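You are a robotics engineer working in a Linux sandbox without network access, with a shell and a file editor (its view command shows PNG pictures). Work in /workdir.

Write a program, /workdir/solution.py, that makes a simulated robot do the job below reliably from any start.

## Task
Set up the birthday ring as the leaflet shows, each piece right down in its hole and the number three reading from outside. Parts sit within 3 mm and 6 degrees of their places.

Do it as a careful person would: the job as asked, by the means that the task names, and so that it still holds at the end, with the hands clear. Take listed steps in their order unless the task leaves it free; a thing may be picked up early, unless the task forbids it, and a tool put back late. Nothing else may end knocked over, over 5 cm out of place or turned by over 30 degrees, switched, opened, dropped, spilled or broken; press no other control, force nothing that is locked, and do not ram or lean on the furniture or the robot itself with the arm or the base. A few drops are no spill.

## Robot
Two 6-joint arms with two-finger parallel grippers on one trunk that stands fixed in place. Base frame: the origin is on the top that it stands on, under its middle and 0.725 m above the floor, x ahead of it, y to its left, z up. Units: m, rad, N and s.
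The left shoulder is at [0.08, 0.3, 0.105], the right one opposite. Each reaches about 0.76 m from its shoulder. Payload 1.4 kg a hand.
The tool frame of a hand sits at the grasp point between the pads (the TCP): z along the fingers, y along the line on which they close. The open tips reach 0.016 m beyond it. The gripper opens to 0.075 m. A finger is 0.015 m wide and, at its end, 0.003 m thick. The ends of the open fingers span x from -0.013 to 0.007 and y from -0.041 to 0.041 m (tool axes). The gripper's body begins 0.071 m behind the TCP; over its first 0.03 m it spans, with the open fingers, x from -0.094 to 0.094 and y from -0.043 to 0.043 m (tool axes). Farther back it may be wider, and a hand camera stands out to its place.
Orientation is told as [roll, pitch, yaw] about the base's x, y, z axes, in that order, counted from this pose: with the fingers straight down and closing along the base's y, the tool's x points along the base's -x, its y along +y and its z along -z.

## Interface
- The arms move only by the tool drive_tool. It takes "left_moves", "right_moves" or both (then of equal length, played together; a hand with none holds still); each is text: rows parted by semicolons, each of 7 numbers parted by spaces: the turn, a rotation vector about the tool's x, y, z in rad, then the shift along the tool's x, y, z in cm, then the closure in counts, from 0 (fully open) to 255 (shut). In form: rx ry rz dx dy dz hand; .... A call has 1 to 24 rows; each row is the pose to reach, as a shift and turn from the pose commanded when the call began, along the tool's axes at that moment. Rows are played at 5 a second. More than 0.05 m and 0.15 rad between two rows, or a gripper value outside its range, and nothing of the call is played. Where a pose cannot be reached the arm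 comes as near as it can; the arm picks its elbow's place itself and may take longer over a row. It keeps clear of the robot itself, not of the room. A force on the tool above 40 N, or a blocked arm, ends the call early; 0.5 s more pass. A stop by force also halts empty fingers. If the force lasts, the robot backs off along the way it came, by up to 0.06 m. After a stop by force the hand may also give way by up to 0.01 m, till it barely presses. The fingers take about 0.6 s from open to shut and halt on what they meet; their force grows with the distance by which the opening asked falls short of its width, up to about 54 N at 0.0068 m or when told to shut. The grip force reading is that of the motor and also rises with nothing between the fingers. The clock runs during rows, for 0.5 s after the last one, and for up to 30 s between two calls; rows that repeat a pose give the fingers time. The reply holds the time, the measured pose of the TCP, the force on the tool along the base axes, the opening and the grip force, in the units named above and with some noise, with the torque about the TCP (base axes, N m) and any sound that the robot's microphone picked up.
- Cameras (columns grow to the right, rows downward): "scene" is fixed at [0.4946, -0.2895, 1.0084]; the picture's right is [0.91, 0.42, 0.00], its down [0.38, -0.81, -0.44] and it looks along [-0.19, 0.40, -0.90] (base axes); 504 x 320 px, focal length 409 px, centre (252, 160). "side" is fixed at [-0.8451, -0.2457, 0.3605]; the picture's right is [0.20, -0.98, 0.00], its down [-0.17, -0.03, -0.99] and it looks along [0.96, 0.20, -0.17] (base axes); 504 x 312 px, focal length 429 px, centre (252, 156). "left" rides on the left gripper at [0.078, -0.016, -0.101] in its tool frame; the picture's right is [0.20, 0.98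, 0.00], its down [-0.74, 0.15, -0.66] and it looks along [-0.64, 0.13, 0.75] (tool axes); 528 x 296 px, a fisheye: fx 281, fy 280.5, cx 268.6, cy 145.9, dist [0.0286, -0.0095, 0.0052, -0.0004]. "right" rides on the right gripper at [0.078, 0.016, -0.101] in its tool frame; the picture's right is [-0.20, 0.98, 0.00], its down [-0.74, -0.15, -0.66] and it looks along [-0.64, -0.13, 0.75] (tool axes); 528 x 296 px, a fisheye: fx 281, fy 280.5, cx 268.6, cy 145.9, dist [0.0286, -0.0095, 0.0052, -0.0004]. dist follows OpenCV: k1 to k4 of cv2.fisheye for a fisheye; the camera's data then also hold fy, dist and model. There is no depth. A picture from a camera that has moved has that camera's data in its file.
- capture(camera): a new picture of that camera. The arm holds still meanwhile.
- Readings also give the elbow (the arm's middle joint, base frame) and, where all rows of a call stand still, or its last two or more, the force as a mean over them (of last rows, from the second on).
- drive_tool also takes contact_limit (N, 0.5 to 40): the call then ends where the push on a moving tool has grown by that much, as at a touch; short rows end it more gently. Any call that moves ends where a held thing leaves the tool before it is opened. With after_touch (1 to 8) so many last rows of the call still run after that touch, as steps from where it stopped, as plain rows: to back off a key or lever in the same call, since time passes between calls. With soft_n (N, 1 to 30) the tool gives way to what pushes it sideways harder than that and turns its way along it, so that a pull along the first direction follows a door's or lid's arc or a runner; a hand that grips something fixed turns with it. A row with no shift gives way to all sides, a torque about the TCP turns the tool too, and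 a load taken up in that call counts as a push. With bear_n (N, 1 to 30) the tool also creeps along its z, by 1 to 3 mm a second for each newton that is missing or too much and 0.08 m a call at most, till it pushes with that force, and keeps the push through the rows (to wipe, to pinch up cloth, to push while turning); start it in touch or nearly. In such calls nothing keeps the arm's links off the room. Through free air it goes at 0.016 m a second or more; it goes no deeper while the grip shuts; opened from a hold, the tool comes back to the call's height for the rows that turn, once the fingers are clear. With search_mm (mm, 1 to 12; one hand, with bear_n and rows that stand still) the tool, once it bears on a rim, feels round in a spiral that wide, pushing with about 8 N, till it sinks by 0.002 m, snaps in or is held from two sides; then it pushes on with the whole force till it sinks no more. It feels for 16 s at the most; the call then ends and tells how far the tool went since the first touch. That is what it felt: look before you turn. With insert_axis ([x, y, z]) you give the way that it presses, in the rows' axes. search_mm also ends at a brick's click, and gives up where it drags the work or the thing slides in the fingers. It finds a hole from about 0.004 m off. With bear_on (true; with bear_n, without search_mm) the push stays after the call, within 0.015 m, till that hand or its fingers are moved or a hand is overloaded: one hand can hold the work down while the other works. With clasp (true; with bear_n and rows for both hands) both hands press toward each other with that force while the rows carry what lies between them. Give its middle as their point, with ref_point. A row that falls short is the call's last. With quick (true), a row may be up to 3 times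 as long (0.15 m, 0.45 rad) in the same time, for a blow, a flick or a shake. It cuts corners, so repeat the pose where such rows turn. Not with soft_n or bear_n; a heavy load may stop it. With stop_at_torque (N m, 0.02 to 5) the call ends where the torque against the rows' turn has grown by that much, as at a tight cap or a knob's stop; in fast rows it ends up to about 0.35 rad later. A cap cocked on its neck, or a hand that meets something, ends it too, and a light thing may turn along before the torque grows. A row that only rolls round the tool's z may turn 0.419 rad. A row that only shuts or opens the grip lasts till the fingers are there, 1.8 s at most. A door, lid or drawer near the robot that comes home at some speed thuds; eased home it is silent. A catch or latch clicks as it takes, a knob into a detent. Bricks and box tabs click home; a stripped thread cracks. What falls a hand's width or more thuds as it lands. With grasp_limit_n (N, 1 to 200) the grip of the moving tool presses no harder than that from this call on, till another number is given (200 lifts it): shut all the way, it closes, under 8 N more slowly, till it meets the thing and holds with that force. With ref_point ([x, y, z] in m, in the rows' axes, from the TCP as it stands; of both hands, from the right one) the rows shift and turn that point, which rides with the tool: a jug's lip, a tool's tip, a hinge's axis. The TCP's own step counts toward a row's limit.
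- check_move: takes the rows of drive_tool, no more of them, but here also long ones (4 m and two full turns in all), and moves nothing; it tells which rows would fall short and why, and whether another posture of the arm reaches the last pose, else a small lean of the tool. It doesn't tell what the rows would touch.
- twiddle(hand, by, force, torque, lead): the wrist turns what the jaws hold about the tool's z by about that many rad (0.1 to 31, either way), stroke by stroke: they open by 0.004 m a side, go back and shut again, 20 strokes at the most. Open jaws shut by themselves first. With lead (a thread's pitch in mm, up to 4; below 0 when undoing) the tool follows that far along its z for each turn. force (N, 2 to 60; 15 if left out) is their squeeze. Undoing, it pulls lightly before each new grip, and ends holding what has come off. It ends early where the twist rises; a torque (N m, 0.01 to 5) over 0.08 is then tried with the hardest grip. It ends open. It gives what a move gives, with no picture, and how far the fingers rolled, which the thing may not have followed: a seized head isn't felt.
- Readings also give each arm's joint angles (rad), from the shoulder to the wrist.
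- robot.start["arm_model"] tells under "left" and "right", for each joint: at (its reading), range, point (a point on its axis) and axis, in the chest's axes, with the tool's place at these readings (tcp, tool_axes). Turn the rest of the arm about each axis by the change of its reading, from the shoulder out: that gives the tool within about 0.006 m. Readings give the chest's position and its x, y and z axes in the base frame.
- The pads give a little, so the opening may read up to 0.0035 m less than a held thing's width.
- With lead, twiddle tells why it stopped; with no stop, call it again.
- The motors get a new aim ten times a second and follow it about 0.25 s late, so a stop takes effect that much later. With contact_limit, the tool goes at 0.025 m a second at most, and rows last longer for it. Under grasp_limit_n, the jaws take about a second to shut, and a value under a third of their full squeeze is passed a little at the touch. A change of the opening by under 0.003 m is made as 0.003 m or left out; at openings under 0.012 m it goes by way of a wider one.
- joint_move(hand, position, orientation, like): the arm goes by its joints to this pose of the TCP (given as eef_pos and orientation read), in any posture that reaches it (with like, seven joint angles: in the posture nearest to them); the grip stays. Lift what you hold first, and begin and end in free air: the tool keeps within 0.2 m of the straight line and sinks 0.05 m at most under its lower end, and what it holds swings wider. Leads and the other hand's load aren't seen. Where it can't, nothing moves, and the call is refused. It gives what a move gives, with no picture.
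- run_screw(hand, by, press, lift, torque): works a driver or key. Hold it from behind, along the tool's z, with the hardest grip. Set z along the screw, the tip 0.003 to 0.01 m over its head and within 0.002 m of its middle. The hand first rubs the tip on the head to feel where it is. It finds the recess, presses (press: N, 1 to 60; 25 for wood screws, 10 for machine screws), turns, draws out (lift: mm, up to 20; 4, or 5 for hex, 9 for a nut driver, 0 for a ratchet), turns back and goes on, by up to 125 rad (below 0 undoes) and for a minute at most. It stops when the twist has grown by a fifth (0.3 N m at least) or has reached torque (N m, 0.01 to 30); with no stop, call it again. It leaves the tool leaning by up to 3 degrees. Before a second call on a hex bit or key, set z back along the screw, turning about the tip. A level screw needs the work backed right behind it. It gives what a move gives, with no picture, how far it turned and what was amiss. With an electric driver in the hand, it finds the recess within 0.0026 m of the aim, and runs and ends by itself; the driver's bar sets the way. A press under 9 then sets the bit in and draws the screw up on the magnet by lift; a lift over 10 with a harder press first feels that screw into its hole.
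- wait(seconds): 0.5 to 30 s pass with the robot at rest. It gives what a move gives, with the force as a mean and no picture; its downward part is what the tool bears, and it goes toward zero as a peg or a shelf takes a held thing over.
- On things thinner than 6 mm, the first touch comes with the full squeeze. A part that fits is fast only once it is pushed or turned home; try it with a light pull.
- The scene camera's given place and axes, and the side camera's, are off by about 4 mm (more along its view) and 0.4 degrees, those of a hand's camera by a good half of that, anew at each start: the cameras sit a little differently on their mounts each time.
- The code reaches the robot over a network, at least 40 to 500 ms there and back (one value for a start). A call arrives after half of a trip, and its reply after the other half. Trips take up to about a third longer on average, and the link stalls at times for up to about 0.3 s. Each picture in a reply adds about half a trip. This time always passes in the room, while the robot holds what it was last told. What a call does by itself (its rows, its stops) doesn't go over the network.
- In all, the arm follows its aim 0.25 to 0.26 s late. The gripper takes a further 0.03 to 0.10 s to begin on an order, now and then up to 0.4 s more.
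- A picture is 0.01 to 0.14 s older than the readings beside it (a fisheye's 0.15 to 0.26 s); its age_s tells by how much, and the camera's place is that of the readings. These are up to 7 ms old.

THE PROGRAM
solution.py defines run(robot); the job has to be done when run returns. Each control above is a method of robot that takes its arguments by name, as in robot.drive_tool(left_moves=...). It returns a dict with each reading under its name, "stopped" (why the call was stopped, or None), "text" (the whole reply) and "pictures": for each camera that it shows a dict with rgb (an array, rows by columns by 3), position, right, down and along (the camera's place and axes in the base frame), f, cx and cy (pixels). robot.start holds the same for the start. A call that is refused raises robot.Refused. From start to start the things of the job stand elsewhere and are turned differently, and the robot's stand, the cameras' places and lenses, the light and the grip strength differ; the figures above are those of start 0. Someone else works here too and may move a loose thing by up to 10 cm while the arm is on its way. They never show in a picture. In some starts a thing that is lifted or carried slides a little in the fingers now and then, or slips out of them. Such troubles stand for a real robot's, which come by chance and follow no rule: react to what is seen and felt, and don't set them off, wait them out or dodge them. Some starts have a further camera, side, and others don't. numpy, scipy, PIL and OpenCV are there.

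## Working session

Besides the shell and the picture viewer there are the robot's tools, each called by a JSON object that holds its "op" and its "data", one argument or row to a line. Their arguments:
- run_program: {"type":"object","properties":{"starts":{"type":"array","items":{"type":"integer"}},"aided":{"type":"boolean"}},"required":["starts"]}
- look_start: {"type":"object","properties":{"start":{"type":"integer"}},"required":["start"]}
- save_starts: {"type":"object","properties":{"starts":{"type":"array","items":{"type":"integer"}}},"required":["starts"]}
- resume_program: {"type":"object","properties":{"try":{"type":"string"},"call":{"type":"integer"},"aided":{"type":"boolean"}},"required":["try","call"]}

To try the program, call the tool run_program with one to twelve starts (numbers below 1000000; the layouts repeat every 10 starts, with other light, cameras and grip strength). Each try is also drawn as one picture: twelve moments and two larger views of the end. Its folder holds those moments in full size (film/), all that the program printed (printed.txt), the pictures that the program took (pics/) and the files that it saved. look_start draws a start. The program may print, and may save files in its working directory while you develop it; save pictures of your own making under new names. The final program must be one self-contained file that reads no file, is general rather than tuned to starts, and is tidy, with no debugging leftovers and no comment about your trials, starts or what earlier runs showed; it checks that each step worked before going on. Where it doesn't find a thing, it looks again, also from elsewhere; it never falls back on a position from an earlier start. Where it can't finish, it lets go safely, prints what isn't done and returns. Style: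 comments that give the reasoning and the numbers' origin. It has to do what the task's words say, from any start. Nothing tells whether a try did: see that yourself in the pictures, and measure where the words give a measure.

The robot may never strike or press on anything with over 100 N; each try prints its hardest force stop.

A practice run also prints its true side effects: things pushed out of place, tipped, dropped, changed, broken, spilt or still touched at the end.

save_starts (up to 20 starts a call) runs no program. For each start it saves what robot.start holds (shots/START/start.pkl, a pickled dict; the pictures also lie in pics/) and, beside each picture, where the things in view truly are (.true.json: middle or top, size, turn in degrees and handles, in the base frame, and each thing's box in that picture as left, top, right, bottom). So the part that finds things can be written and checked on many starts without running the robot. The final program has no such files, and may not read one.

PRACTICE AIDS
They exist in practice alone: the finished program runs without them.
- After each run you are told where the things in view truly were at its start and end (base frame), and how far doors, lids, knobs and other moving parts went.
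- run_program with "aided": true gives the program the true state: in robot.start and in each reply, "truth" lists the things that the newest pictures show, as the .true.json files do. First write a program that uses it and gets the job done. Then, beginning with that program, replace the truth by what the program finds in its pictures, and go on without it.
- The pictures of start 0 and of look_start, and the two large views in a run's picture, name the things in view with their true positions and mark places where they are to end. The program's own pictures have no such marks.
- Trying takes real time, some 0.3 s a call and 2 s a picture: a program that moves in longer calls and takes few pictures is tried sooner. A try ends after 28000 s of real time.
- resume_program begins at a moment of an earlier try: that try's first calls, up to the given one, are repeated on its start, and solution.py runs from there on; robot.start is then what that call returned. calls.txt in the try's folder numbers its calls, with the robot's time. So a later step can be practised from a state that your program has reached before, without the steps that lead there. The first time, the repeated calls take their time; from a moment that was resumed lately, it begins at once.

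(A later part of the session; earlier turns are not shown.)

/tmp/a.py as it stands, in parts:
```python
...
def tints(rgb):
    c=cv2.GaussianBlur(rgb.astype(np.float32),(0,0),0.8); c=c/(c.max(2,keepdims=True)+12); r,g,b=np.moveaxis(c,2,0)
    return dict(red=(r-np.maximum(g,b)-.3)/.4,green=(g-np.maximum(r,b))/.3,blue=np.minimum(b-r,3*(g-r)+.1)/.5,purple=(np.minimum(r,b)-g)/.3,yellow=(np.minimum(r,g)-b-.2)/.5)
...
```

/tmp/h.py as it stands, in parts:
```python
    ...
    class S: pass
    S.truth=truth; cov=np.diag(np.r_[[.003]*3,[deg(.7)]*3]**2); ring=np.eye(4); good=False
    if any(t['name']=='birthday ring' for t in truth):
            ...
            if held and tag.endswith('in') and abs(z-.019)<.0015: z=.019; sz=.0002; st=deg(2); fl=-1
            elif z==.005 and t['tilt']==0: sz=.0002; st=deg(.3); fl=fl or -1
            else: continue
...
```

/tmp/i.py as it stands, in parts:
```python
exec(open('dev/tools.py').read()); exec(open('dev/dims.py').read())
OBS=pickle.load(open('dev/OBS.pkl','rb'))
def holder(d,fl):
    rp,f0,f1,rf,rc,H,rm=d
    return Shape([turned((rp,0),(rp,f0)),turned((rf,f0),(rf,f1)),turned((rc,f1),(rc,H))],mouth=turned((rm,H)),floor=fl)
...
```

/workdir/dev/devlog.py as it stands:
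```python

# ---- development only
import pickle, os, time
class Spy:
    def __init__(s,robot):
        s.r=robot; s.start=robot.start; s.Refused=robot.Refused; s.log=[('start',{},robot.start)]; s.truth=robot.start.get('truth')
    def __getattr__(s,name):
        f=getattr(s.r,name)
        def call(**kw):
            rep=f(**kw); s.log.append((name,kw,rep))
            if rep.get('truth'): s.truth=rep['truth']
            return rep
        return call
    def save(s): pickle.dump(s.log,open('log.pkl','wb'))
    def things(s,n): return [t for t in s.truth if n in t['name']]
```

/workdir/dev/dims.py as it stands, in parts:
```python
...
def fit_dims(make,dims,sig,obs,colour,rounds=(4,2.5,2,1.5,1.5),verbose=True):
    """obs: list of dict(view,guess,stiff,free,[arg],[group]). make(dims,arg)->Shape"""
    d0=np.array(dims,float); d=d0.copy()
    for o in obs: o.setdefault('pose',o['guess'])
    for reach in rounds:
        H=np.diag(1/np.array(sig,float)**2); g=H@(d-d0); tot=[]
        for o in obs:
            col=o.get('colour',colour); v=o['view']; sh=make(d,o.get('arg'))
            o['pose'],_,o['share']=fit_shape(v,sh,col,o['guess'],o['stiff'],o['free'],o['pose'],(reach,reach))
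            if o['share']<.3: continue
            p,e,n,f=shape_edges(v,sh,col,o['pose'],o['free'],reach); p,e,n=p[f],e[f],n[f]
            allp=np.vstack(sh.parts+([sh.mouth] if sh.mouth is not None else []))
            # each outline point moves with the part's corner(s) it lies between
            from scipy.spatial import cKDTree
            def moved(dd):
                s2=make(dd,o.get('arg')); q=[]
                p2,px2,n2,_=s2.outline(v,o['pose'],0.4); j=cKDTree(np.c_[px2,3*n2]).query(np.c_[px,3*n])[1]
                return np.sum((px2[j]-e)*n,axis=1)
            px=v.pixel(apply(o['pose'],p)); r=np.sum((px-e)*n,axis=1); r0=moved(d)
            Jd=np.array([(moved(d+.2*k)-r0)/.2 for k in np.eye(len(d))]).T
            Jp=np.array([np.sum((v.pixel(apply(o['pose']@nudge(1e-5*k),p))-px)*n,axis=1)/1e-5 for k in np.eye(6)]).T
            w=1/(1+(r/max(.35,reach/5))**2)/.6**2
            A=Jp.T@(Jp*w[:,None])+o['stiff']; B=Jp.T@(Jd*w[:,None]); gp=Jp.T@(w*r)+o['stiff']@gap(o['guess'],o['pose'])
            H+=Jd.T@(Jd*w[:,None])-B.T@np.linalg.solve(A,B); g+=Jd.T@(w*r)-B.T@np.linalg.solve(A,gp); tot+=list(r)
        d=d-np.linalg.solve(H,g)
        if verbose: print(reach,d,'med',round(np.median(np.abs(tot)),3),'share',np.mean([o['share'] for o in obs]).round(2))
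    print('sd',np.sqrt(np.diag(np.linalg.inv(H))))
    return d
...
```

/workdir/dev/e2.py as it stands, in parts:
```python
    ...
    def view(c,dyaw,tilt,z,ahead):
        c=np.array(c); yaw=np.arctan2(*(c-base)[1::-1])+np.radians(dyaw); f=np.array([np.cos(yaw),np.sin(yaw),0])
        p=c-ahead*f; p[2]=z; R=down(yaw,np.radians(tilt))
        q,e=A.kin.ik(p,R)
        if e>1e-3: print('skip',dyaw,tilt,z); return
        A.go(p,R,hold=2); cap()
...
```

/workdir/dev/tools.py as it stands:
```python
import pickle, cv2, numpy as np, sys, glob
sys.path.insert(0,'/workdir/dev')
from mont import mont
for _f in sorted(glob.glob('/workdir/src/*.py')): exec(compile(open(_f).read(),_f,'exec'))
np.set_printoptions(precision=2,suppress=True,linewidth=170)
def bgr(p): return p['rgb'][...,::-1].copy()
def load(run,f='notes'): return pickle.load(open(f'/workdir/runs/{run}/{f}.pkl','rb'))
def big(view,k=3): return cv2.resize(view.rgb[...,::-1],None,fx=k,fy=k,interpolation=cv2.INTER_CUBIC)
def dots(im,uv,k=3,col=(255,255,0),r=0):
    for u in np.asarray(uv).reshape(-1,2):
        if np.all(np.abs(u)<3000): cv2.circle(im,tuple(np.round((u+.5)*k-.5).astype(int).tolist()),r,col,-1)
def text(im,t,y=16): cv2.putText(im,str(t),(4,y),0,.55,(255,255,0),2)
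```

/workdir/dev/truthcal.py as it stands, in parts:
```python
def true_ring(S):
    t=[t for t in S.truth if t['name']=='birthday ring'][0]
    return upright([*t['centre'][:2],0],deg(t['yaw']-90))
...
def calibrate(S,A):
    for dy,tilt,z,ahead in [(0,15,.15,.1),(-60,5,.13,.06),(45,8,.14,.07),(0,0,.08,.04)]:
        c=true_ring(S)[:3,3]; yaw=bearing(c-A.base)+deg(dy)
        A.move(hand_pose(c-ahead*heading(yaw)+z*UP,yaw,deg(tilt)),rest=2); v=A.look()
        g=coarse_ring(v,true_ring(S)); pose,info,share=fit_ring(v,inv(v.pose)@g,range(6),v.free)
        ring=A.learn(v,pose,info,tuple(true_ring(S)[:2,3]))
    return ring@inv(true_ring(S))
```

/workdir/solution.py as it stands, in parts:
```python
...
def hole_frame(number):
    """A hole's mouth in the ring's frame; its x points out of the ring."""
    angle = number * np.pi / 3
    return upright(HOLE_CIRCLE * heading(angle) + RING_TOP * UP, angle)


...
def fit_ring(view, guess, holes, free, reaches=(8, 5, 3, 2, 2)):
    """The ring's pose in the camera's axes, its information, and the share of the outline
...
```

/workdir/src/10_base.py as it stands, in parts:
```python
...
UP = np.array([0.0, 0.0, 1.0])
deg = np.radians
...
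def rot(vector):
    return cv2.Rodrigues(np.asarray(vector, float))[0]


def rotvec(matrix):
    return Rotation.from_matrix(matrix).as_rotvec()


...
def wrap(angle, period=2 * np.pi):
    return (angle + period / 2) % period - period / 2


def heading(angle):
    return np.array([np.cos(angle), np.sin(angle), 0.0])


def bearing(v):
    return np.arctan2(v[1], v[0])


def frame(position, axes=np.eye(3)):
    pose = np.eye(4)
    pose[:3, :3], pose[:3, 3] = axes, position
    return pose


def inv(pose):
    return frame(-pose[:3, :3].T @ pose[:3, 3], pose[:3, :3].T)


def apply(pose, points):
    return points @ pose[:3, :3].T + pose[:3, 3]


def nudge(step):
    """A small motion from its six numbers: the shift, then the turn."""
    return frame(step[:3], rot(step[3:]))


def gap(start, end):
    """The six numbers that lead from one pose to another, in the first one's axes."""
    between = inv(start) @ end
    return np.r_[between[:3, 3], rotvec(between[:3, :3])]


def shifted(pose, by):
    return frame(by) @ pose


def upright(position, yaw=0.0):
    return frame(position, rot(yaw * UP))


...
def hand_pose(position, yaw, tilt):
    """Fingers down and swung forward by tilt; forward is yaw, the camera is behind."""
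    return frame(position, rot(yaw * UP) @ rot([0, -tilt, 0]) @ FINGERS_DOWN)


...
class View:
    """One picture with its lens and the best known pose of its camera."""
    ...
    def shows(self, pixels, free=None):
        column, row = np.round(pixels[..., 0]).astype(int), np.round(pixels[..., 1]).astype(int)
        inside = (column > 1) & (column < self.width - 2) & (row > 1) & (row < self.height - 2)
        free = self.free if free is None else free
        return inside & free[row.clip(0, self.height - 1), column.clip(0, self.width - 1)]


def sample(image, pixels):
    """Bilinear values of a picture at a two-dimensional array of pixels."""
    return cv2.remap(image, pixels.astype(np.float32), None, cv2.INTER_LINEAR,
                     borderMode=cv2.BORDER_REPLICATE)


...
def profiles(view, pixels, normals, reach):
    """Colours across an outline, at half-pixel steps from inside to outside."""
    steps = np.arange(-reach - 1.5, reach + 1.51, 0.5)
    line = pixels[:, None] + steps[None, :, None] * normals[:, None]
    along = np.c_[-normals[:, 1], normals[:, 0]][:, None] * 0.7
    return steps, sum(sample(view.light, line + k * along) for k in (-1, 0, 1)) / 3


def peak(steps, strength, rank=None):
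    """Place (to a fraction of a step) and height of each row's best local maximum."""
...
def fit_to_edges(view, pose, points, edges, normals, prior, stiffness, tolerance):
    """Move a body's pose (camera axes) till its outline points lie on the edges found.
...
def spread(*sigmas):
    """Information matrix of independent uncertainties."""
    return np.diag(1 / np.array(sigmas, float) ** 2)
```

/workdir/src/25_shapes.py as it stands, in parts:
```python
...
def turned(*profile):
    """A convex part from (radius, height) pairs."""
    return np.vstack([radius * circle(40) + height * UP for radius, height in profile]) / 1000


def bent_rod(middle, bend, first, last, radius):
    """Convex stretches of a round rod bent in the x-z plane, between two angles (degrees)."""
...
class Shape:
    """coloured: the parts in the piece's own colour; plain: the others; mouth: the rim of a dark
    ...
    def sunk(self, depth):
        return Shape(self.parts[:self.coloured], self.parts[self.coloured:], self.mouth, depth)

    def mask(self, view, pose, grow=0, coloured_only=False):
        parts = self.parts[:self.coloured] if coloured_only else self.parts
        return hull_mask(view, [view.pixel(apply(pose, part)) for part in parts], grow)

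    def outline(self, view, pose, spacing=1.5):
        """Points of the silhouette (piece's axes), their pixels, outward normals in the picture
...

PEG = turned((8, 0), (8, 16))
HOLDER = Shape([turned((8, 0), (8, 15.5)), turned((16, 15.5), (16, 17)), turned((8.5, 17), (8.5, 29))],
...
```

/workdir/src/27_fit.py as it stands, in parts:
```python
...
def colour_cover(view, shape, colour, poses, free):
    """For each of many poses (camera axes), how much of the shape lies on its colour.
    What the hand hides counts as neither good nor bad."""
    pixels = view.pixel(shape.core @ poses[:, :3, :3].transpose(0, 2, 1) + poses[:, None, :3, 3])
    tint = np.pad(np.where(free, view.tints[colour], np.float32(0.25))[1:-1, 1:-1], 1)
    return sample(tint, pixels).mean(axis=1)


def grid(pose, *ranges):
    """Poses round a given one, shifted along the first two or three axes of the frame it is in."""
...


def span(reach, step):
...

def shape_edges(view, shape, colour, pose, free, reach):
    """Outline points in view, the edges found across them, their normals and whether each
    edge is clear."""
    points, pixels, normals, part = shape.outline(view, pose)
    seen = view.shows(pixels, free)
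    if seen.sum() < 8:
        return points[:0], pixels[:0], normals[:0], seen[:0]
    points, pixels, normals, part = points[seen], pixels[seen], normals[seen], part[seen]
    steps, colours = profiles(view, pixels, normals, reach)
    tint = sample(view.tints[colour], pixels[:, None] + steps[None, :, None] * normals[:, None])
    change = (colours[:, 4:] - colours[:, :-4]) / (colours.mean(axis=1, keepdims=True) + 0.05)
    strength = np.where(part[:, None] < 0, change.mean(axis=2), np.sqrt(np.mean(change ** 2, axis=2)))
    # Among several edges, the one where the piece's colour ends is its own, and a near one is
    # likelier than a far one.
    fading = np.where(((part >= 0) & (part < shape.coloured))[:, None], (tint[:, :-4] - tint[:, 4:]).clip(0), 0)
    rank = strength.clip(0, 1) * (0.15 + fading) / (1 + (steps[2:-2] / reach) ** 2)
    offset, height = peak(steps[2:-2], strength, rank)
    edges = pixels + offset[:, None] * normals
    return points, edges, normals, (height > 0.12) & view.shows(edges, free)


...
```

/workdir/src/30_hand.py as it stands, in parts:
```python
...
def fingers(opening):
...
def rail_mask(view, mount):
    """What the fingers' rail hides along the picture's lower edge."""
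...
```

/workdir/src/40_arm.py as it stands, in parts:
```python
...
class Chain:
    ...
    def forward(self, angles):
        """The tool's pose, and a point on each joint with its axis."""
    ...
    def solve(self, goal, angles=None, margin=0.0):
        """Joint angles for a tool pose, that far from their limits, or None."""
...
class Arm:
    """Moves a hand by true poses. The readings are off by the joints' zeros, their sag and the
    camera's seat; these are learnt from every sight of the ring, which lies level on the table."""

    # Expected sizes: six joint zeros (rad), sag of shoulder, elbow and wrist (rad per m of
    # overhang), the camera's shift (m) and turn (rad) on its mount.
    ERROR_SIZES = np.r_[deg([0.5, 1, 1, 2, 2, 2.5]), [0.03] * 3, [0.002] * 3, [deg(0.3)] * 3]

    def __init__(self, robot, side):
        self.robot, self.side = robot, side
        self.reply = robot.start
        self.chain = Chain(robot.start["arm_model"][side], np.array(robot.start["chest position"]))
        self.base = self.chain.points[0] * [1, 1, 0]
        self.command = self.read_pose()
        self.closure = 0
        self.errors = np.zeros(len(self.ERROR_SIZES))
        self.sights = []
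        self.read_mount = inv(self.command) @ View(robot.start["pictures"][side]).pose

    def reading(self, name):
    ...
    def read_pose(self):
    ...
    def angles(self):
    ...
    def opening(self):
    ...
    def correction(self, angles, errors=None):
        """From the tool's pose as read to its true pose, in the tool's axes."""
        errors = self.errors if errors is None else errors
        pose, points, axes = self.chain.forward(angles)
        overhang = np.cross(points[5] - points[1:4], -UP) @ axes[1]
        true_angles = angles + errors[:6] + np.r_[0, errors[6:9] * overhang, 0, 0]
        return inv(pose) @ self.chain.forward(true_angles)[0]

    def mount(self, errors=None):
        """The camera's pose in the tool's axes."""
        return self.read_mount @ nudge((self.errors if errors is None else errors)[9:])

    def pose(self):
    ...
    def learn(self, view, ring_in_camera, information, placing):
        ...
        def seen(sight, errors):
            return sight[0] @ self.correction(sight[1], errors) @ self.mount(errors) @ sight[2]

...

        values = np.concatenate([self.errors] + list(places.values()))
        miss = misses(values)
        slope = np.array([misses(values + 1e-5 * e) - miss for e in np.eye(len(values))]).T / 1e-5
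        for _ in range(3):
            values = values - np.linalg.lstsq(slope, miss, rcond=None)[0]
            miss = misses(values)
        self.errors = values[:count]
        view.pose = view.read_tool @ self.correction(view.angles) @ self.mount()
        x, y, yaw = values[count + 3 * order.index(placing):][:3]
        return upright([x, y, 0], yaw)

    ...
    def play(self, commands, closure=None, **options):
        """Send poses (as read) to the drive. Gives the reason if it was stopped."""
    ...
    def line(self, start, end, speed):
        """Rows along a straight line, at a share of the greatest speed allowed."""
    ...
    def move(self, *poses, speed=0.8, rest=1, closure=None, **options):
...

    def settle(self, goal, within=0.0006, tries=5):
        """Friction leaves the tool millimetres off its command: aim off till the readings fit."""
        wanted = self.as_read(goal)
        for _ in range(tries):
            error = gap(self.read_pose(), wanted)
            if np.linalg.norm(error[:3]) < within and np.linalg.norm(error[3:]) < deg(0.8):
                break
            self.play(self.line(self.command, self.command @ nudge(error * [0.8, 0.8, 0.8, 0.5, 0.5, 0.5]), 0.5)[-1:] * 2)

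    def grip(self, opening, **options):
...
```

View /workdir/v/d_holder.png

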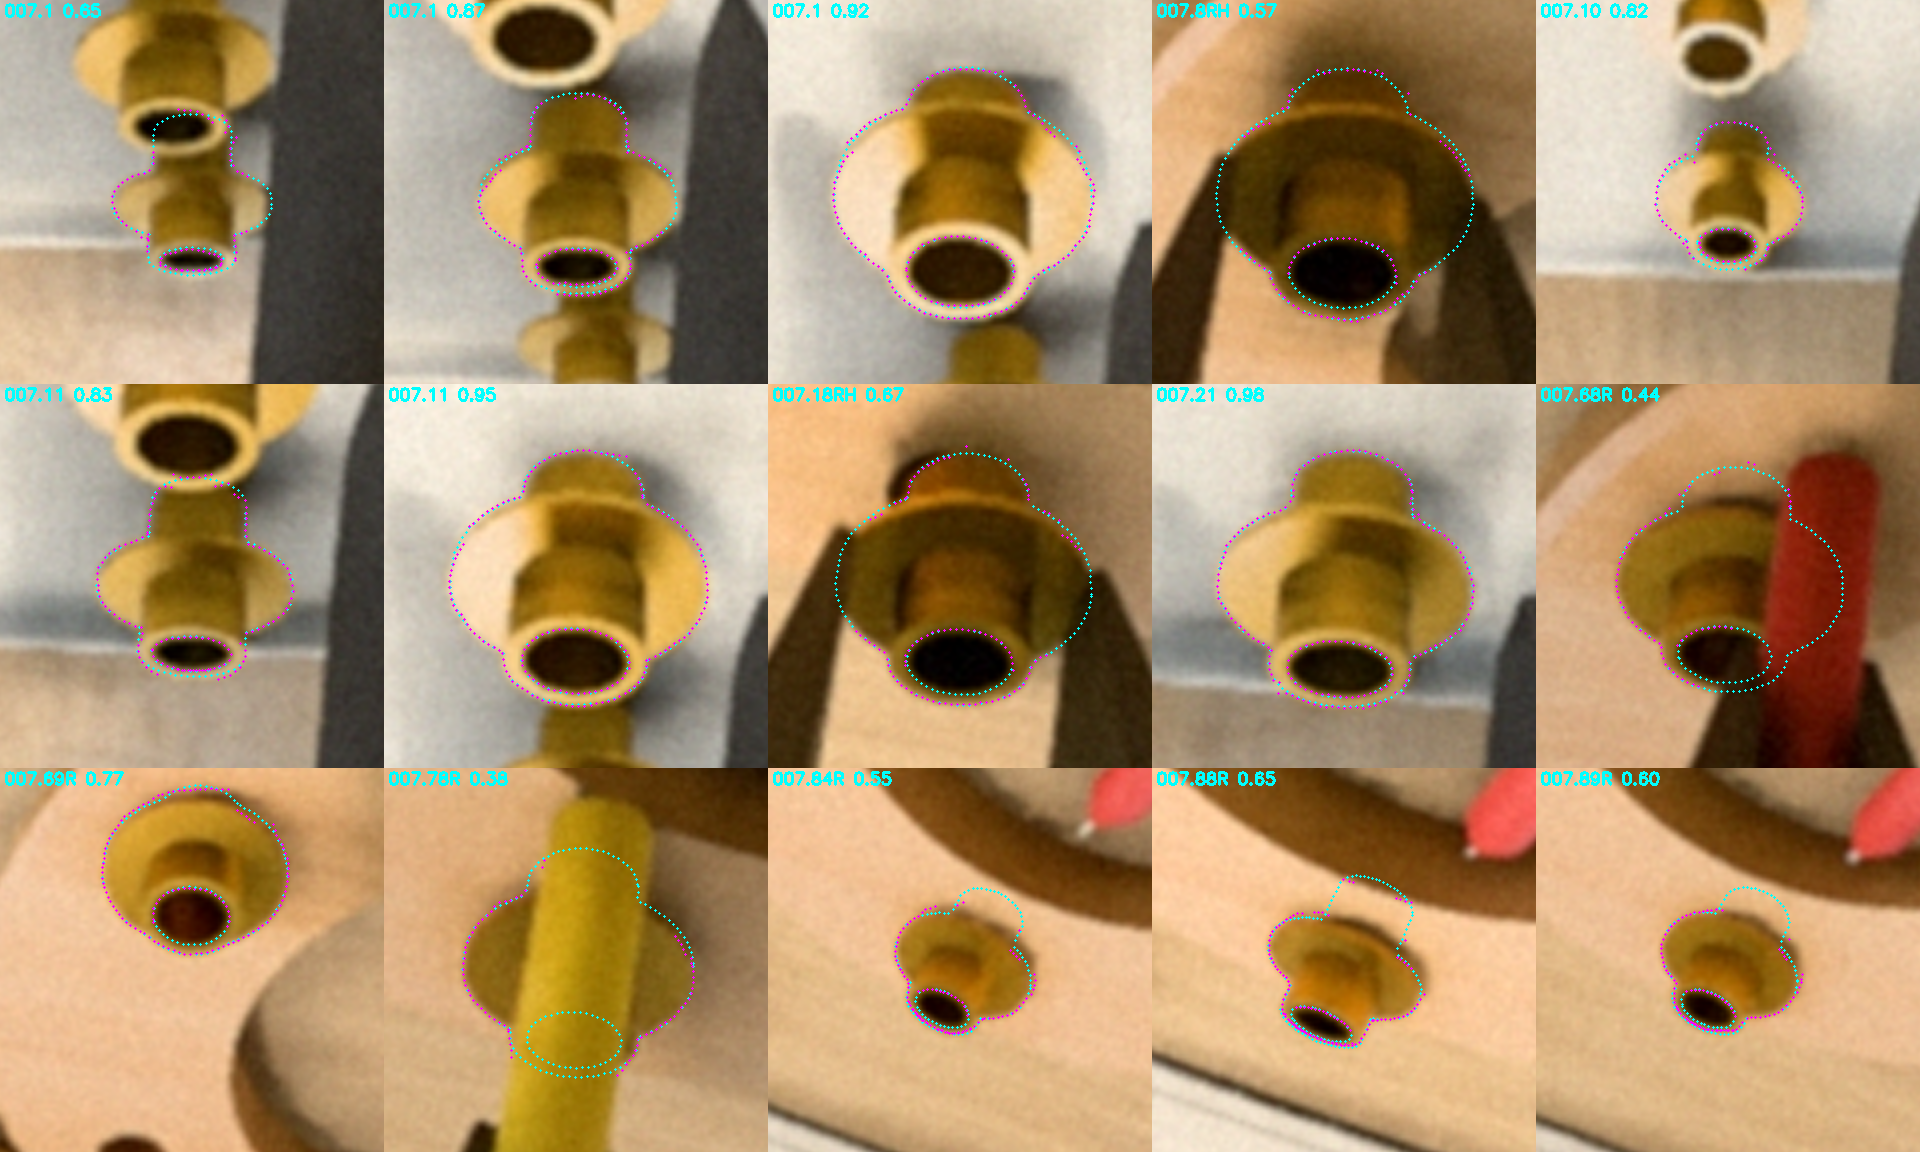

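View /workdir/v/d_toad.png

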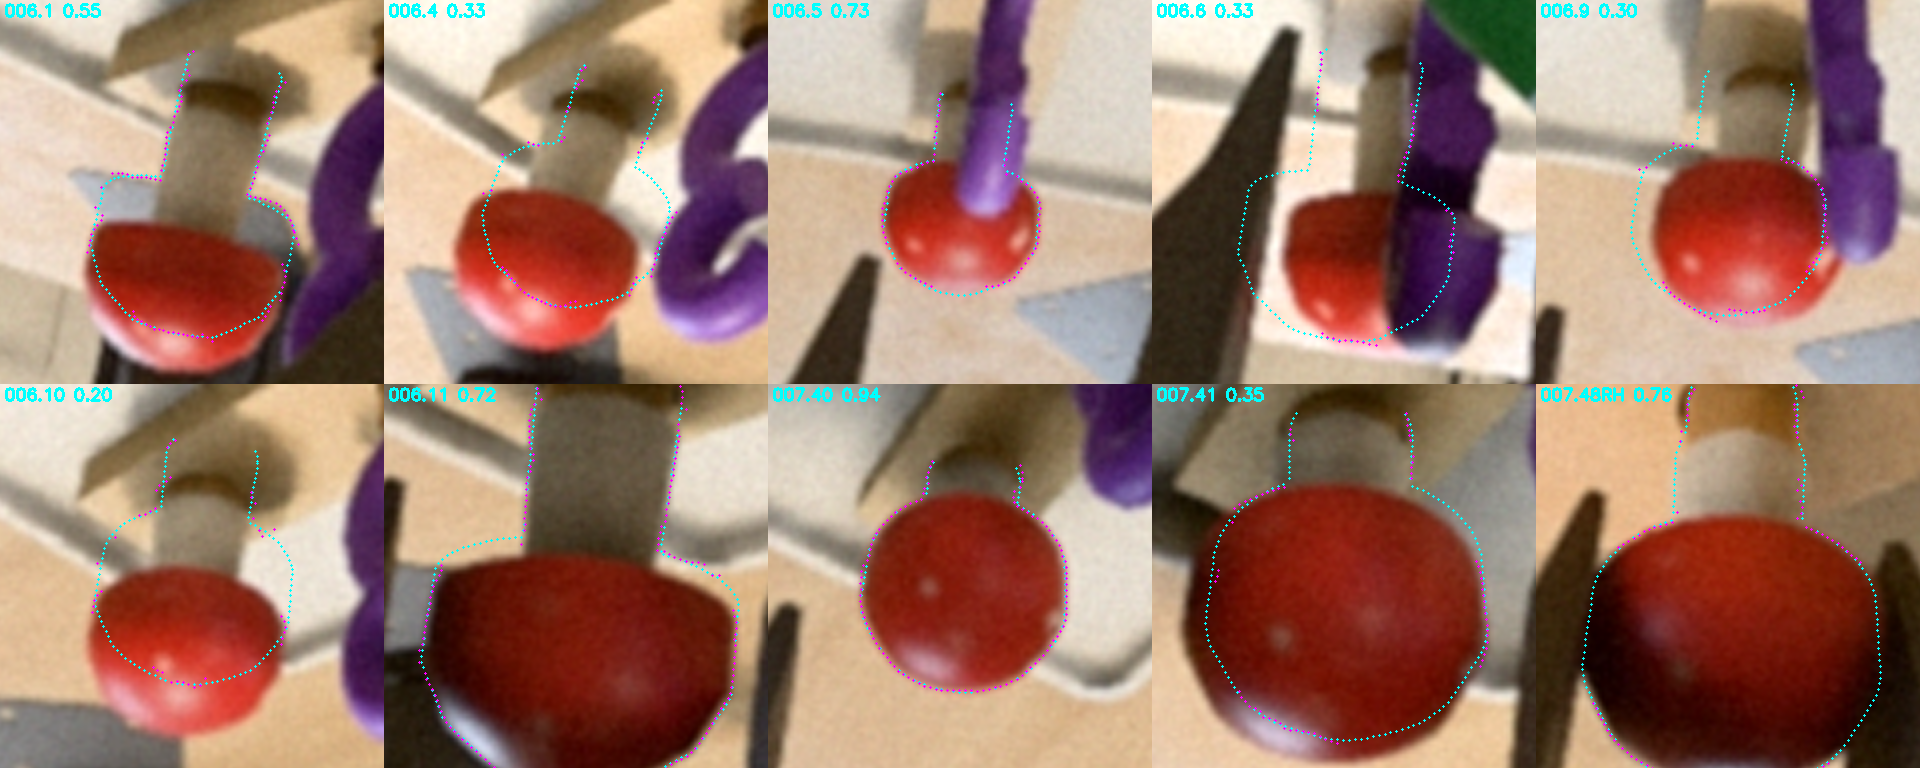

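```bash
cd /workdir && python3 - <<'E'
s=open('src/27_fit.py').read()
a=s.index('def shape_edges(')
s=s[:a]+'''def edge_strength(colours, tint, part, shape, lag):
    """How sharply the colour changes along lines that cross an outline outward, and how much
    that looks like the shape's own edge: there its colour ends. A mouth is dark inside."""
    change = (colours[:, lag:] - colours[:, :-lag]) / (colours[:, lag:] + colours[:, :-lag] + 0.1) * 2
    strength = np.where(part[:, None] < 0, change.mean(axis=2), np.sqrt(np.mean(change ** 2, axis=2)))
    fading = (tint[:, :-lag] - tint[:, lag:]) * (part[:, None] < shape.coloured)
    return strength, strength.clip(0, 0.7) * (0.25 + np.where(part[:, None] < 0, 0.5, fading).clip(-0.2))


def slide_outline(view, shape, colour, pose, free, reach):
    """Outline points, and where they lie after the shift in the picture that suits best."""
    points, pixels, normals, part = shape.outline(view, pose, spacing=2.5)
    shifts = np.stack(np.meshgrid(span(reach, 1), span(reach, 1)), axis=-1).reshape(-1, 2)
    moved = pixels[:, None] + shifts
    sides = np.concatenate([moved - 1.3 * normals[:, None], moved + 1.3 * normals[:, None]], axis=1)
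    _, rank = edge_strength(sample(view.light, sides), sample(view.tints[colour], sides), part, shape, len(shifts))
    score = np.where(view.shows(moved, free), rank, 0.1).mean(axis=0)
    return points, moved[:, np.argmax(score * (1 - 0.2 * np.sum(shifts ** 2, axis=1) / reach ** 2))], normals


def shape_edges(view, shape, colour, pose, free, reach):
    """Outline points in view, the edges found across them, their normals and whether each
    edge is clear."""
    points, pixels, normals, part = shape.outline(view, pose)
    seen = view.shows(pixels, free)
    if seen.sum() < 8:
        return points[:0], pixels[:0], normals[:0], seen[:0]
    points, pixels, normals, part = points[seen], pixels[seen], normals[seen], part[seen]
    steps, colours = profiles(view, pixels, normals, reach)
    tint = sample(view.tints[colour], pixels[:, None] + steps[None, :, None] * normals[:, None])
    _, rank = edge_strength(colours, tint, part, shape, 4)
    # The place of an edge is that of the steepest change in light itself.
    change = (colours[:, 4:] - colours[:, :-4]) / (colours.mean(axis=1, keepdims=True) + 0.05)
    strength = np.where(part[:, None] < 0, change.mean(axis=2), np.sqrt(np.mean(change ** 2, axis=2)))
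    offset, height = peak(steps[2:-2], strength, rank / (1 + (steps[2:-2] / reach) ** 2))
    edges = pixels + offset[:, None] * normals
    return points, edges, normals, (height > 0.12) & view.shows(edges, free)


def fit_shape(view, shape, colour, guess, stiffness, free, start=None, reaches=(4, 2.5, 2, 1.5), slide=10):
    """A shape's pose in the camera's axes, its information, and the share of the outline in
    view that lies on edges."""
    pose = guess if start is None else start
    if slide:
        pose = fit_to_edges(view, pose, *slide_outline(view, shape, colour, pose, free, slide), guess, stiffness, 4)[0]
    for reach in reaches:
        points, edges, normals, found = shape_edges(view, shape, colour, pose, free, reach)
        if found.sum() < 8:
            return guess, np.zeros((6, 6)), 0.0
        pose, information, miss = fit_to_edges(view, pose, points[found], edges[found], normals[found],
                                               guess, stiffness, max(0.35, reach / 4))
    return pose, information, np.sum(np.abs(miss) < 0.8) / len(points)
'''
open('src/27_fit.py','w').write(s)
s=open('dev/dims.py').read()
s=s.replace("(reach,reach))","(reach,reach),0)")
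open('dev/dims.py','w').write(s)
s=open('/tmp/h.py').read()
s=s.replace("fl=fl or -1","fl=fl or (.014 if np.linalg.norm(np.array(t['centre'])-ring[:3,3])<.1 else -1)").replace("np.r_[[.003]*3,[deg(.7)]*3]","np.r_[[.005]*3,[deg(1)]*3]")
open('/tmp/h.py','w').write(s)
E
python3 /tmp/h.py > /dev/null; python3 /tmp/i.py holder fir toad three birthday | grep -B1 -A12 '^sd' | grep -v '^[234]'
```

```text
1.5 [ 8.19 15.69 17.64 16.08  8.57 28.63  6.33] med 0.18 share 0.77
sd [0.04 0.09 0.08 0.03 0.03 0.08 0.03]
007.8RH [ -0.26   1.31  -0.06  13.35 -12.33   0.79] 0.58
007.18RH [-0.83  2.06  0.09 45.92  4.13 -4.76] 0.67
007.68R [-0.19 -0.64 -0.04  0.67  0.13 -0.11] 0.53
007.69R [ 0.18 -0.6   0.12 -0.1   2.27  0.97] 0.8
007.78R [ 0.41  0.31 -0.06  0.52  3.16  0.1 ] 0.46
007.84R [ 0.24  0.1   0.   -0.23  0.97  1.59] 0.68
007.88R [-0.45  0.85  0.02 -0.57  2.82  1.95] 0.82
007.89R [-0.72  0.81 -0.06 -2.3   1.1   0.91] 0.75
--
1.5 [17.91 17.58 26.91 14.41 34.73 43.86 10.46 51.74 60.82  2.62 68.64 10.54  6.65] med 0.117 share 0.95
sd [0.04 0.22 0.23 0.04 0.32 0.2  0.03 0.24 0.17 0.13 0.18 0.99 0.3 ]
006.0R [-0.35  0.97 -0.38  0.88  0.11 -1.16] 0.94
007.4R [-0.59  0.83 -0.38 -0.43  1.52  0.74] 0.94
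007.8R [-0.22  1.1  -0.1  -3.14  0.25  1.03] 0.96
007.9R [-0.72  0.78 -0.21 -0.08  0.19  2.81] 0.89
007.30R [-0.79 -0.25  0.29  0.13  0.4  -2.67] 0.95
007.31R [-0.87 -0.31  0.96  2.29 -5.72  0.05] 0.96
007.38RH [ 0.04  1.54  0.24 18.44  2.77  6.71] 0.97
--
1.5 [17.91 42.01 50.21 14.52 57.11  7.9  61.85 63.11  9.22  7.48 18.39] med 0.153 share 0.85
sd [0.09 0.3  0.28 0.13 0.22 0.23 0.24 0.21 0.07 0.12 0.43]
007.48RH [  1.08   0.56   0.04   3.52 -18.13  -6.98] 0.76
1.5 [  -0.51   33.55   13.03 -160.23   99.79   -0.68   57.62   11.13  -99.82  156.91    5.1 ] med 0.184 share 0.91
1.5 [  -0.53   33.57   13.03 -160.18   99.67   -0.7    57.64   11.13  -99.81  156.91    5.1 ] med 0.18 share 0.91
1.5 [  -0.55   33.59   13.03 -160.15   99.63   -0.73   57.66   11.13  -99.8   156.9     5.1 ] med 0.18 share 0.91
sd [0.12 0.18 0.04 0.44 0.48 0.17 0.17 0.04 0.33 0.26 0.02]
006.0R [-0.04  1.59  0.24  1.55  0.05  8.74] 0.97
007.4R [-0.56  1.36  0.03 -0.59  1.03 11.7 ] 0.99
007.8R [ 0.02  1.79  0.29 -3.22 -3.26 10.83] 0.92
007.9R [-0.53  1.52  0.12 -3.62 -0.19 18.29] 0.96
007.30R [0.23 0.6  0.13 0.07 1.39 4.06] 0.97
007.34R [ 0.2   0.91 -0.15  2.72  2.45  0.36] 0.93
007.39R [ 0.42  0.95 -0.51 -1.5   3.94 24.22] 0.94
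--
1.5 [ 6.21 84.38  2.38 91.88] med 0.084 share 0.99
sd [0.03 0.38 0.06 0.38]
007.44R [-1.13  0.56  1.03  2.78  3.13  5.83] 0.99
007.48R [-1.05  0.33  0.14  0.35 -0.4   0.94] 1.0
```

View /workdir/v/d_toad.png

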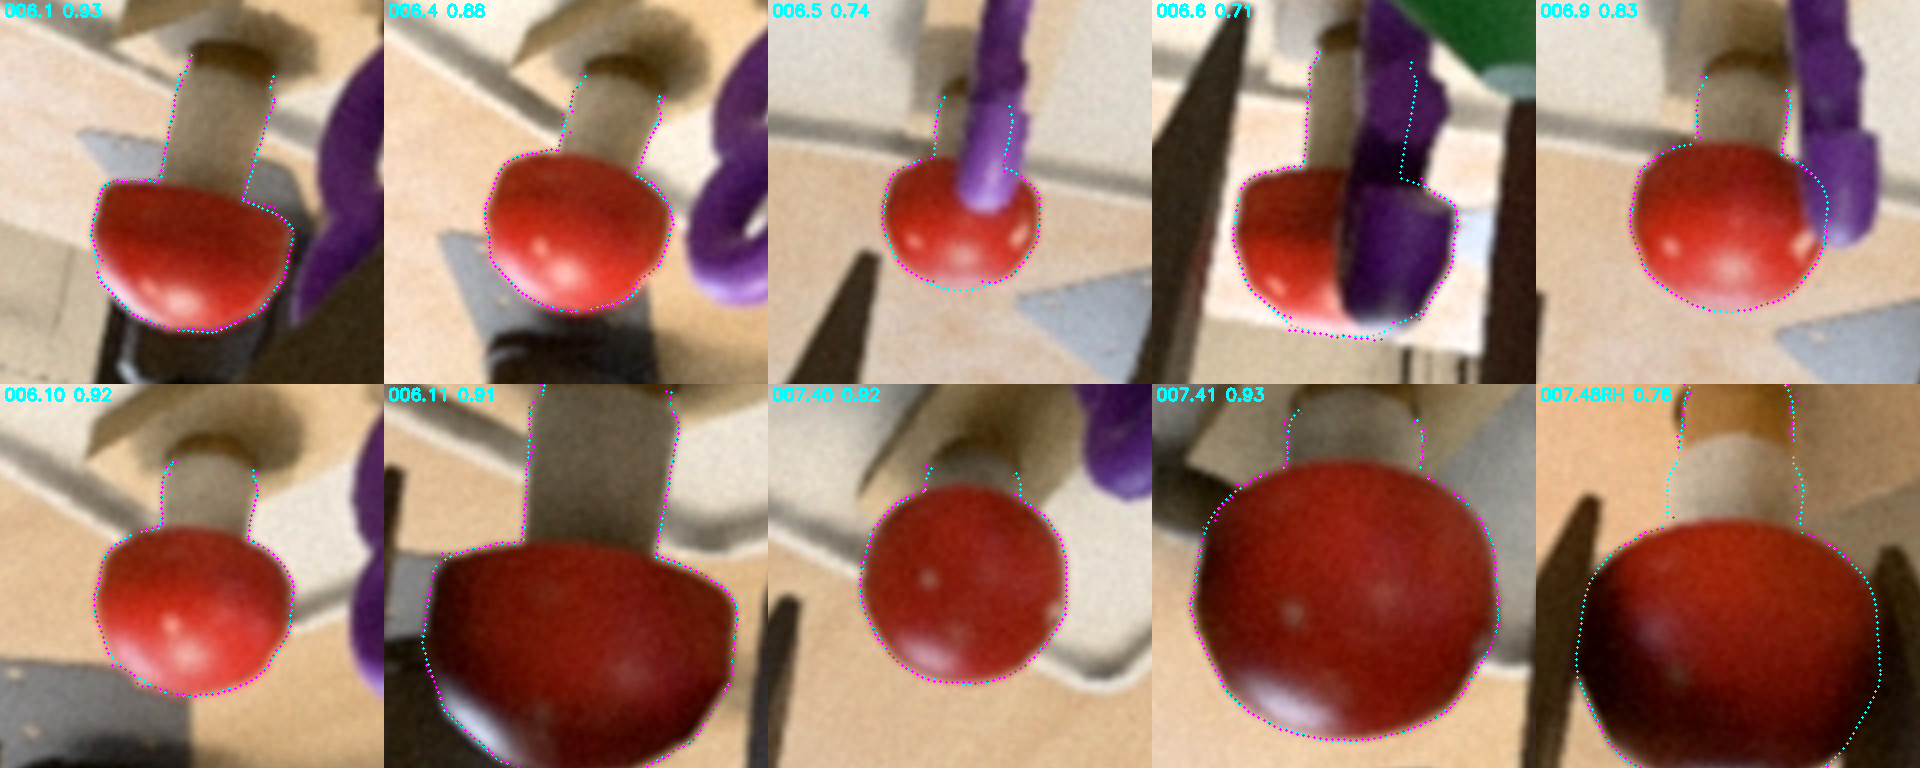

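```bash
cd /workdir && python3 - <<'E'
s=open('src/25_shapes.py').read()
a=s.index('PEG = turned')
s=s[:a]+'''PEG = turned((8.2, 0), (8.2, 18))
HOLDER = Shape([turned((8.2, 0), (8.2, 15.7)), turned((16.1, 15.7), (16.1, 17.6)), turned((8.55, 17.6), (8.55, 28.6))],
               mouth=turned((6.35, 28.6)))
CANDLE = Shape([turned((6.2, 0), (6.2, 84.4), (2.4, 92))])
TREE = Shape([turned((17.9, 17.6), (17.9, 27), (10.5, 34.7)), turned((14.4, 34.7), (14.4, 43.9), (6.7, 51.7)),
              turned((10.45, 51.7), (10.45, 60.8), (2.6, 68.6))], [PEG])
TOADSTOOL = Shape([turned((17.9, 42), (17.9, 50.2), (14.5, 57.1), (7.9, 61.8), (1, 63.1))],
                  [PEG, turned((9.2, 18.4), (7.5, 42))])
# The three reads the right way from its -y side.
THREE = Shape(bent_rod((0, 33.6), 13, -160, 100, 5.1) + bent_rod((0, 57.7), 11.1, -100, 157, 5.1), [PEG])
'''
open('src/25_shapes.py','w').write(s)

s=open('src/10_base.py').read()
s+='''

def about(point, information):
    """The same information, where it was meant for shifts of this point and turns about it."""
    lever = np.eye(6)
    lever[:3, 3:] = -np.cross(np.eye(3), point)
    return lever.T @ information @ lever
'''
open('src/10_base.py','w').write(s)

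s=open('src/40_arm.py').read()
s=s.replace('''    """Moves a hand by true poses. The readings are off by the joints' zeros, their sag and the
    camera's seat; these are learnt from every sight of the ring, which lies level on the table."""
''','''    """Moves a hand by true poses. The readings are off by the joints' zeros and their sag; these
    are learnt from every sight of the ring, which lies level on the table."""
''')
s=s.replace("the camera's shift (m) and turn (rad) on its mount.","and a shift (m) and turn (rad) of the hand for what these leave over.")
s=s.replace('''        self.read_mount = inv(self.command) @ View(robot.start["pictures"][side]).pose
''','''        self.read_mount = self.mount = inv(self.command) @ View(robot.start["pictures"][side]).pose
''')
s=s.replace('''@ self.chain.forward(true_angles)[0]

    def mount(self, errors=None):
        """The camera's pose in the tool's axes."""
        return self.read_mount @ nudge((self.errors if errors is None else errors)[9:])
''','''@ self.chain.forward(true_angles)[0] @ nudge(errors[9:])

    def find_mount(self, view):
        """The camera's true pose in the tool's axes, from where it sees the fingers."""
        tool, _, share = fit_shape(view, fingers(self.opening()), "dark", inv(self.read_mount),
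                                   spread(*[0.002] * 3, *[deg(0.3)] * 3), ~rail_mask(view, self.read_mount))
        if share > 0.6:
            self.mount = inv(tool)
        return share > 0.6
''')
s=s.replace("self.mount(errors)","self.mount").replace("self.mount()","self.mount")
s=s.replace('''    def settle(self''','''    def follow(self, *poses, speed=0.2, rest=1, **options):
        """Go on from where the tool truly is, keeping the lead that friction needs."""
        lead, fix = inv(self.read_pose()) @ self.command, inv(self.correction(self.angles()))
        commands = [self.command]
        for pose in poses:
            commands += self.line(commands[-1], pose @ fix @ lead, speed)
        return self.play(commands[1:] + commands[-1:] * rest, **options)

    def settle(self''')
open('src/40_arm.py','w').write(s)
s=open('dev/truthcal.py').read()
s=s.replace("v=A.look()\n","v=A.look()\n        if not A.sights: print('mount',A.find_mount(v),gap(A.read_mount,A.mount)*1e3); v.pose=v.read_tool@A.mount\n")
open('dev/truthcal.py','w').write(s)
E
cat > dev/e6.py <<'E'

def run(robot):
    np.set_printoptions(precision=1,suppress=True,linewidth=190)
    S=Spy(robot); A=Arm(S,'left'); notes=[]; rng=np.random.default_rng(1)
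    key=tuple(S.things('birthday ring')[0]['centre'][:2]) if S.things('birthday ring')[0]['name']=='birthday ring' else None
    which=EXPERIMENT(true_ring(S)[:2,3])
    try:
        A.move(hand_pose(A.pose()[:3,3]+[-.03,0,.03],0,.3))
        W=calibrate(S,A)
        def look(tag):
            v=A.look(); notes.append((tag,v.lens,inv(W)@v.pose,A.mount,A.opening(),S.truth)); return v
        def high(z=.15):
            here=A.pose(); A.move(hand_pose(np.r_[here[:2,3],z],bearing(-here[:,0]),max(.25,np.arccos(-here[2,2]))))
        def pick(name,sh,col,fl,tip,opening,dy,tilt):
            def th(): return min(S.things(name),key=lambda t:(np.linalg.norm(np.array(t['centre'])-true_ring(S)[:3,3])<.11,np.linalg.norm(t['centre']-A.base)))
            S.capture(camera='scene')
            t=th(); c=apply(W,np.r_[t['centre'][:2],.005]); yaw=bearing(c-A.base)+deg(dy)
            if name=='three': yaw=deg(t['yaw'])+bearing(W[:,0])
            P=upright(c,yaw); hand=hand_pose([0,0,0],0,deg(tilt)); hand[:3,3]=tip*UP-apply(hand,np.array([0,0,.016]))+[.005*np.tan(deg(tilt))+(.002 if name!='three' else 0),0,0]
            high(.13); A.move(shifted(P@hand,.05*UP-.025*heading(yaw)),rest=2,closure=int(255*(1-opening/.075)))
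            for k,h in enumerate((.02,0,0)):
                v=look(name+' see'); shs=sh.sunk(fl)
                G=inv(v.pose)@grid(P,span(.015,.001),span(.015,.001)); cv=colour_cover(v,shs,col,G,v.free); L=G[np.argmax(cv)] if k==0 else inv(v.pose)@P
                L,_,share=fit_shape(v,shs,col,L,spread(.005,.005,.004,deg(1),deg(1),deg(10)),v.free); P1=v.pose@L
                if name!='three': P1=P1@upright([0,0,0],yaw-bearing(P1[:,0]))
                P=upright(P1[:3,3],bearing(P1[:,0])); print(' see',round(share,2),P[:3,3]*1e3,'hand off',gap(P@hand,A.pose())*1e3)
                if k==2: break
                if h: A.move(shifted(P@hand,(h+.012)*UP),speed=.3)
                A.follow(shifted(P@hand,(h+.004)*UP),speed=.12); A.follow(shifted(P@hand,h*UP),speed=.1)
            held=inv(A.pose())@P1; A.grip(0); held[1,3]-=apply(held,tip*UP)[1]
            p0=A.pose(); A.follow(shifted(p0,.008*UP),speed=.1); print(' lift',(A.pose()-p0)[:3,3]*1e3); A.follow(shifted(p0,.016*UP),speed=.1); print(' lift',(A.pose()-p0)[:3,3]*1e3); A.follow(shifted(p0,.04*UP),speed=.2)
            v=look(name+' lifted'); stiff=about(tip*UP,spread(.0015,.0007,.0015,deg(2),deg(3),deg(2)))
            L,_,share=fit_shape(v,sh,col,inv(A.mount)@held,stiff,v.free); print(' held',A.opening(),round(share,2),gap(held,A.mount@L)*1e3)
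            return A.mount@L,stiff
        def insert(name,sh,col,held0,stiff,hole,trials,cup=False):
            held=held0; high(.13); ring=W@true_ring(S); H=hole_frame(hole); holder=H@frame([0,0,-.014])
            yaw=bearing((ring@H)[:3,3]-A.base) if name!='three' else bearing(ring[:,0])+np.pi/2
            def measure(tag,show=True):
                nonlocal held,ring,holder
                v=look(name+' '+tag)
                L,_,s1=fit_shape(v,sh,col,inv(A.mount)@held0,stiff,v.free,inv(A.mount)@held); held=A.mount@L
                free=v.free&~sh.mask(v,L,2); g=inv(v.pose)@ring
                R,info,s2=fit_ring(v,g,[h for h in range(6) if not(cup and h==hole)],free&~(HOLDER.mask(v,g@holder,4) if cup else np.zeros_like(free)))
                i0=spread(.003,.003,.0015,deg(.4),deg(.4),deg(2)); R=g@nudge(np.linalg.solve(info+i0,info@gap(g,R))); ring=v.pose@R; s3=0
                if cup and tag=='over':
                    Hh,_,s3=fit_shape(v,HOLDER.sunk(.016),'yellow',R@holder,spread(.0005,.0005,.0005,deg(1.5),deg(1.5),.01),free,slide=0); holder=inv(R)@Hh; print('  holder',gap(H,holder)*1e3,s3)
                d=gap(mouth(),A.pose()@held)
                print(f'  {tag:6} foot',d[:3]*1e3,'lean',np.degrees(d[3:]),'inhand',gap(held0,held)[:3]*1e3,np.degrees(gap(held0,held)[3:]),'sh %.2f %.2f'%(s1,s2),'F',A.reading('ft_force'),'lead',(A.command-A.read_pose())[:3,3]*1e3); return d
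            def mouth():
                m=ring@(holder@frame([0,0,.0286]) if cup else H); return m@upright([0,0,0],wrap(yaw-bearing(m[:,0])))
            r=.0062 if cup else .0082
            def at(x,y,z,le): return mouth()@frame([x,y,z],rot([0,-le,0]))@inv(held)
            def felt(tag): d=gap(mouth(),A.pose()@held); print(f'  ({tag:6}',d[:3]*1e3,np.degrees(d[3:]),')'); return d
            A.move(at(0,0,.07,0),at(0,0,.03,0),rest=2); S.capture(camera='scene'); ring=W@true_ring(S); A.move(at(0,0,.025,0))
            for le,e,s,press,slide,wig in trials:
                print(name,'TRIAL lean',le,'e',e,'s',s,'press',press,'slide',slide,'wig',wig); le=deg(le); e,s,press,slide,wig=np.array([e,s,press,slide,wig])/1e3
                A.move(at(e,s,.026,le),speed=.5); A.move(at(e,s,.016,le),speed=.15,rest=2); measure('over')
                A.follow(at(e,s,.009,le),speed=.1); felt('9'); A.follow(at(e,s,.004,le),speed=.06); measure('hover')
                A.follow(at(e,s,.0015,le),speed=.06); felt('1.5'); A.follow(at(e,s,-press,le),speed=.04); felt('press')
                c0=A.command; m=mouth(); n=12
                A.play([shifted(c0,m[:3,:3]@[-slide*k/n,wig*np.sin(k*np.pi/2),-.003*k/n]) for k in list(range(1,n+1))+[n]]); felt('slid'); d=measure('slid')
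                if d[2]<-.0015:
                    c0=A.command; p=A.pose()@held; goal=mouth()@frame([0,0,0]); turn=rotvec(goal[:3,:3]@p[:3,:3].T); piv=p[:3,3]+c0[:3,3]-A.pose()[:3,3]
                    back=(A.pose()-A.command)[:3,3]*[.5,.5,0]*0
                    A.play([frame(piv-.004*UP*k/6+m[:3,0]*.002*k/6,rot(turn*k/6))@frame(-piv)@c0 for k in (1,2,3,4,5,6,6)]); felt('upright')
                    c0=A.command; A.play([shifted(c0,m[:3,:3]@[wig*np.cos(k*np.pi/2)*(k<8),wig*np.sin(k*np.pi/2),-.007*k/8]) for k in (1,2,3,4,5,6,7,8,8)]); d=measure('home')
                print('  RESULT',name,d[2]*1e3,'ring',gap(W@true_ring(S),ring)[:3]*1e3,true_ring(S)[:2,3])
                if trials[-1][0]!=99 and (le,e)==(None,None): pass
                if KEEP and d[2]<-.011 and name=='holder' and which=='candle':
                    A.grip(A.opening()+.016); A.move(shifted(A.pose(),.05*UP),speed=.3); return
                p0=A.pose(); A.play([A.read_pose()]*2); A.follow(shifted(p0,.008*UP),speed=.1); A.follow(shifted(p0,.016*UP),speed=.1); A.follow(shifted(p0,.03*UP),speed=.2)
        T=[(8,2,0,3,4,1.5),(8,2,1,3,4,1.5),(8,2,-1,3,4,1.5),(8,2,0,3,4,0),(8,1,0,2,2,1),(5,1.5,0,3,3,1.5),(12,2,1,3,4,1.5),(8,2,0,2,6,2.5)]
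        if which in('holder','candle'):
            h,st=pick('holder',HOLDER,'yellow',-1,.0215,.05,15,15); insert('holder',HOLDER,'yellow',h,st,3 if which=='holder' else 5,T)
        if which=='candle':
            h,st=pick('red b',CANDLE,'red',.015,.028,.04,0,15); insert('red b',CANDLE,'red',h,st,5,T,True)
        if which=='fir':
            h,st=pick('fir',TREE,'green',.0135,.033,.055,-30,10); insert('fir',TREE,'green',h,st,2,T)
        if which=='toad':
            h,st=pick('toad',TOADSTOOL,'red',.0135,.038,.055,-30,10); insert('toad',TOADSTOOL,'red',h,st,4,T)
    finally:
        S.save(); pickle.dump(notes,open('notes.pkl','wb'))
KEEP=True
def EXPERIMENT(p):
    k=np.argmin([np.linalg.norm(p-q) for q in RINGS]); return ['holder','candle','fir','toad'][k]
E
python3 - <<'E'
import json
R=[]
for s in (1,2,3,5,6,7,8,0):
    T=json.load(open(f'/workdir/shots/{s}/pics/000_scene.true.json'))['things']
    r=[t for t in T if t['name']=='birthday ring'][0]; R.append(r['centre'][:2]); print(s,r['centre'],r['yaw'],[(t['name'][7:10],t['centre'][:2],t['yaw']) for t in T if 'wooden' in t['name']])
open('/workdir/dev/e6.py','a').write(f'RINGS=np.array({R[:4]})\n')
E
cat src/*.py dev/devlog.py dev/truthcal.py dev/e6.py > solution.py; python3 -m pyflakes solution.py 2>/dev/null | head
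```

```text
1 [0.308, 0.127, 0.01] -140.0 [('num', [0.137, -0.047], -135.0), ('fir', [0.176, -0.008], -135.0), ('toa', [0.1, -0.084], -135.0)]
2 [0.257, 0.083, 0.01] -135.0 [('num', [0.108, -0.087], -134.0), ('fir', [0.147, -0.047], -134.0), ('toa', [0.071, -0.125], -134.0)]
3 [0.287, 0.081, 0.01] -133.0 [('num', [0.11, -0.083], -128.0), ('fir', [0.144, -0.039], -128.0), ('toa', [0.078, -0.124], -128.0)]
5 [0.347, 0.14, 0.01] -134.0 [('num', [0.122, -0.076], -138.0), ('fir', [0.164, -0.038], -138.0), ('toa', [0.084, -0.111], -138.0)]
6 [0.293, 0.098, 0.01] -140.0 [('num', [0.099, -0.089], -138.0), ('fir', [0.14, -0.051], -138.0), ('toa', [0.06, -0.124], -138.0)]
7 [0.332, 0.14, 0.01] -140.0 [('num', [0.122, -0.074], -144.0), ('fir', [0.167, -0.041], -144.0), ('toa', [0.08, -0.104], -144.0)]
8 [0.3, 0.118, 0.01] -138.0 [('num', [0.114, -0.083], -136.0), ('fir', [0.155, -0.044], -136.0), ('toa', [0.077, -0.119], -136.0)]
0 [0.311, 0.101, 0.01] -128.0 [('num', [0.103, -0.084], -136.0), ('fir', [0.143, -0.044], -136.0), ('toa', [0.066, -0.12], -136.0)]
```

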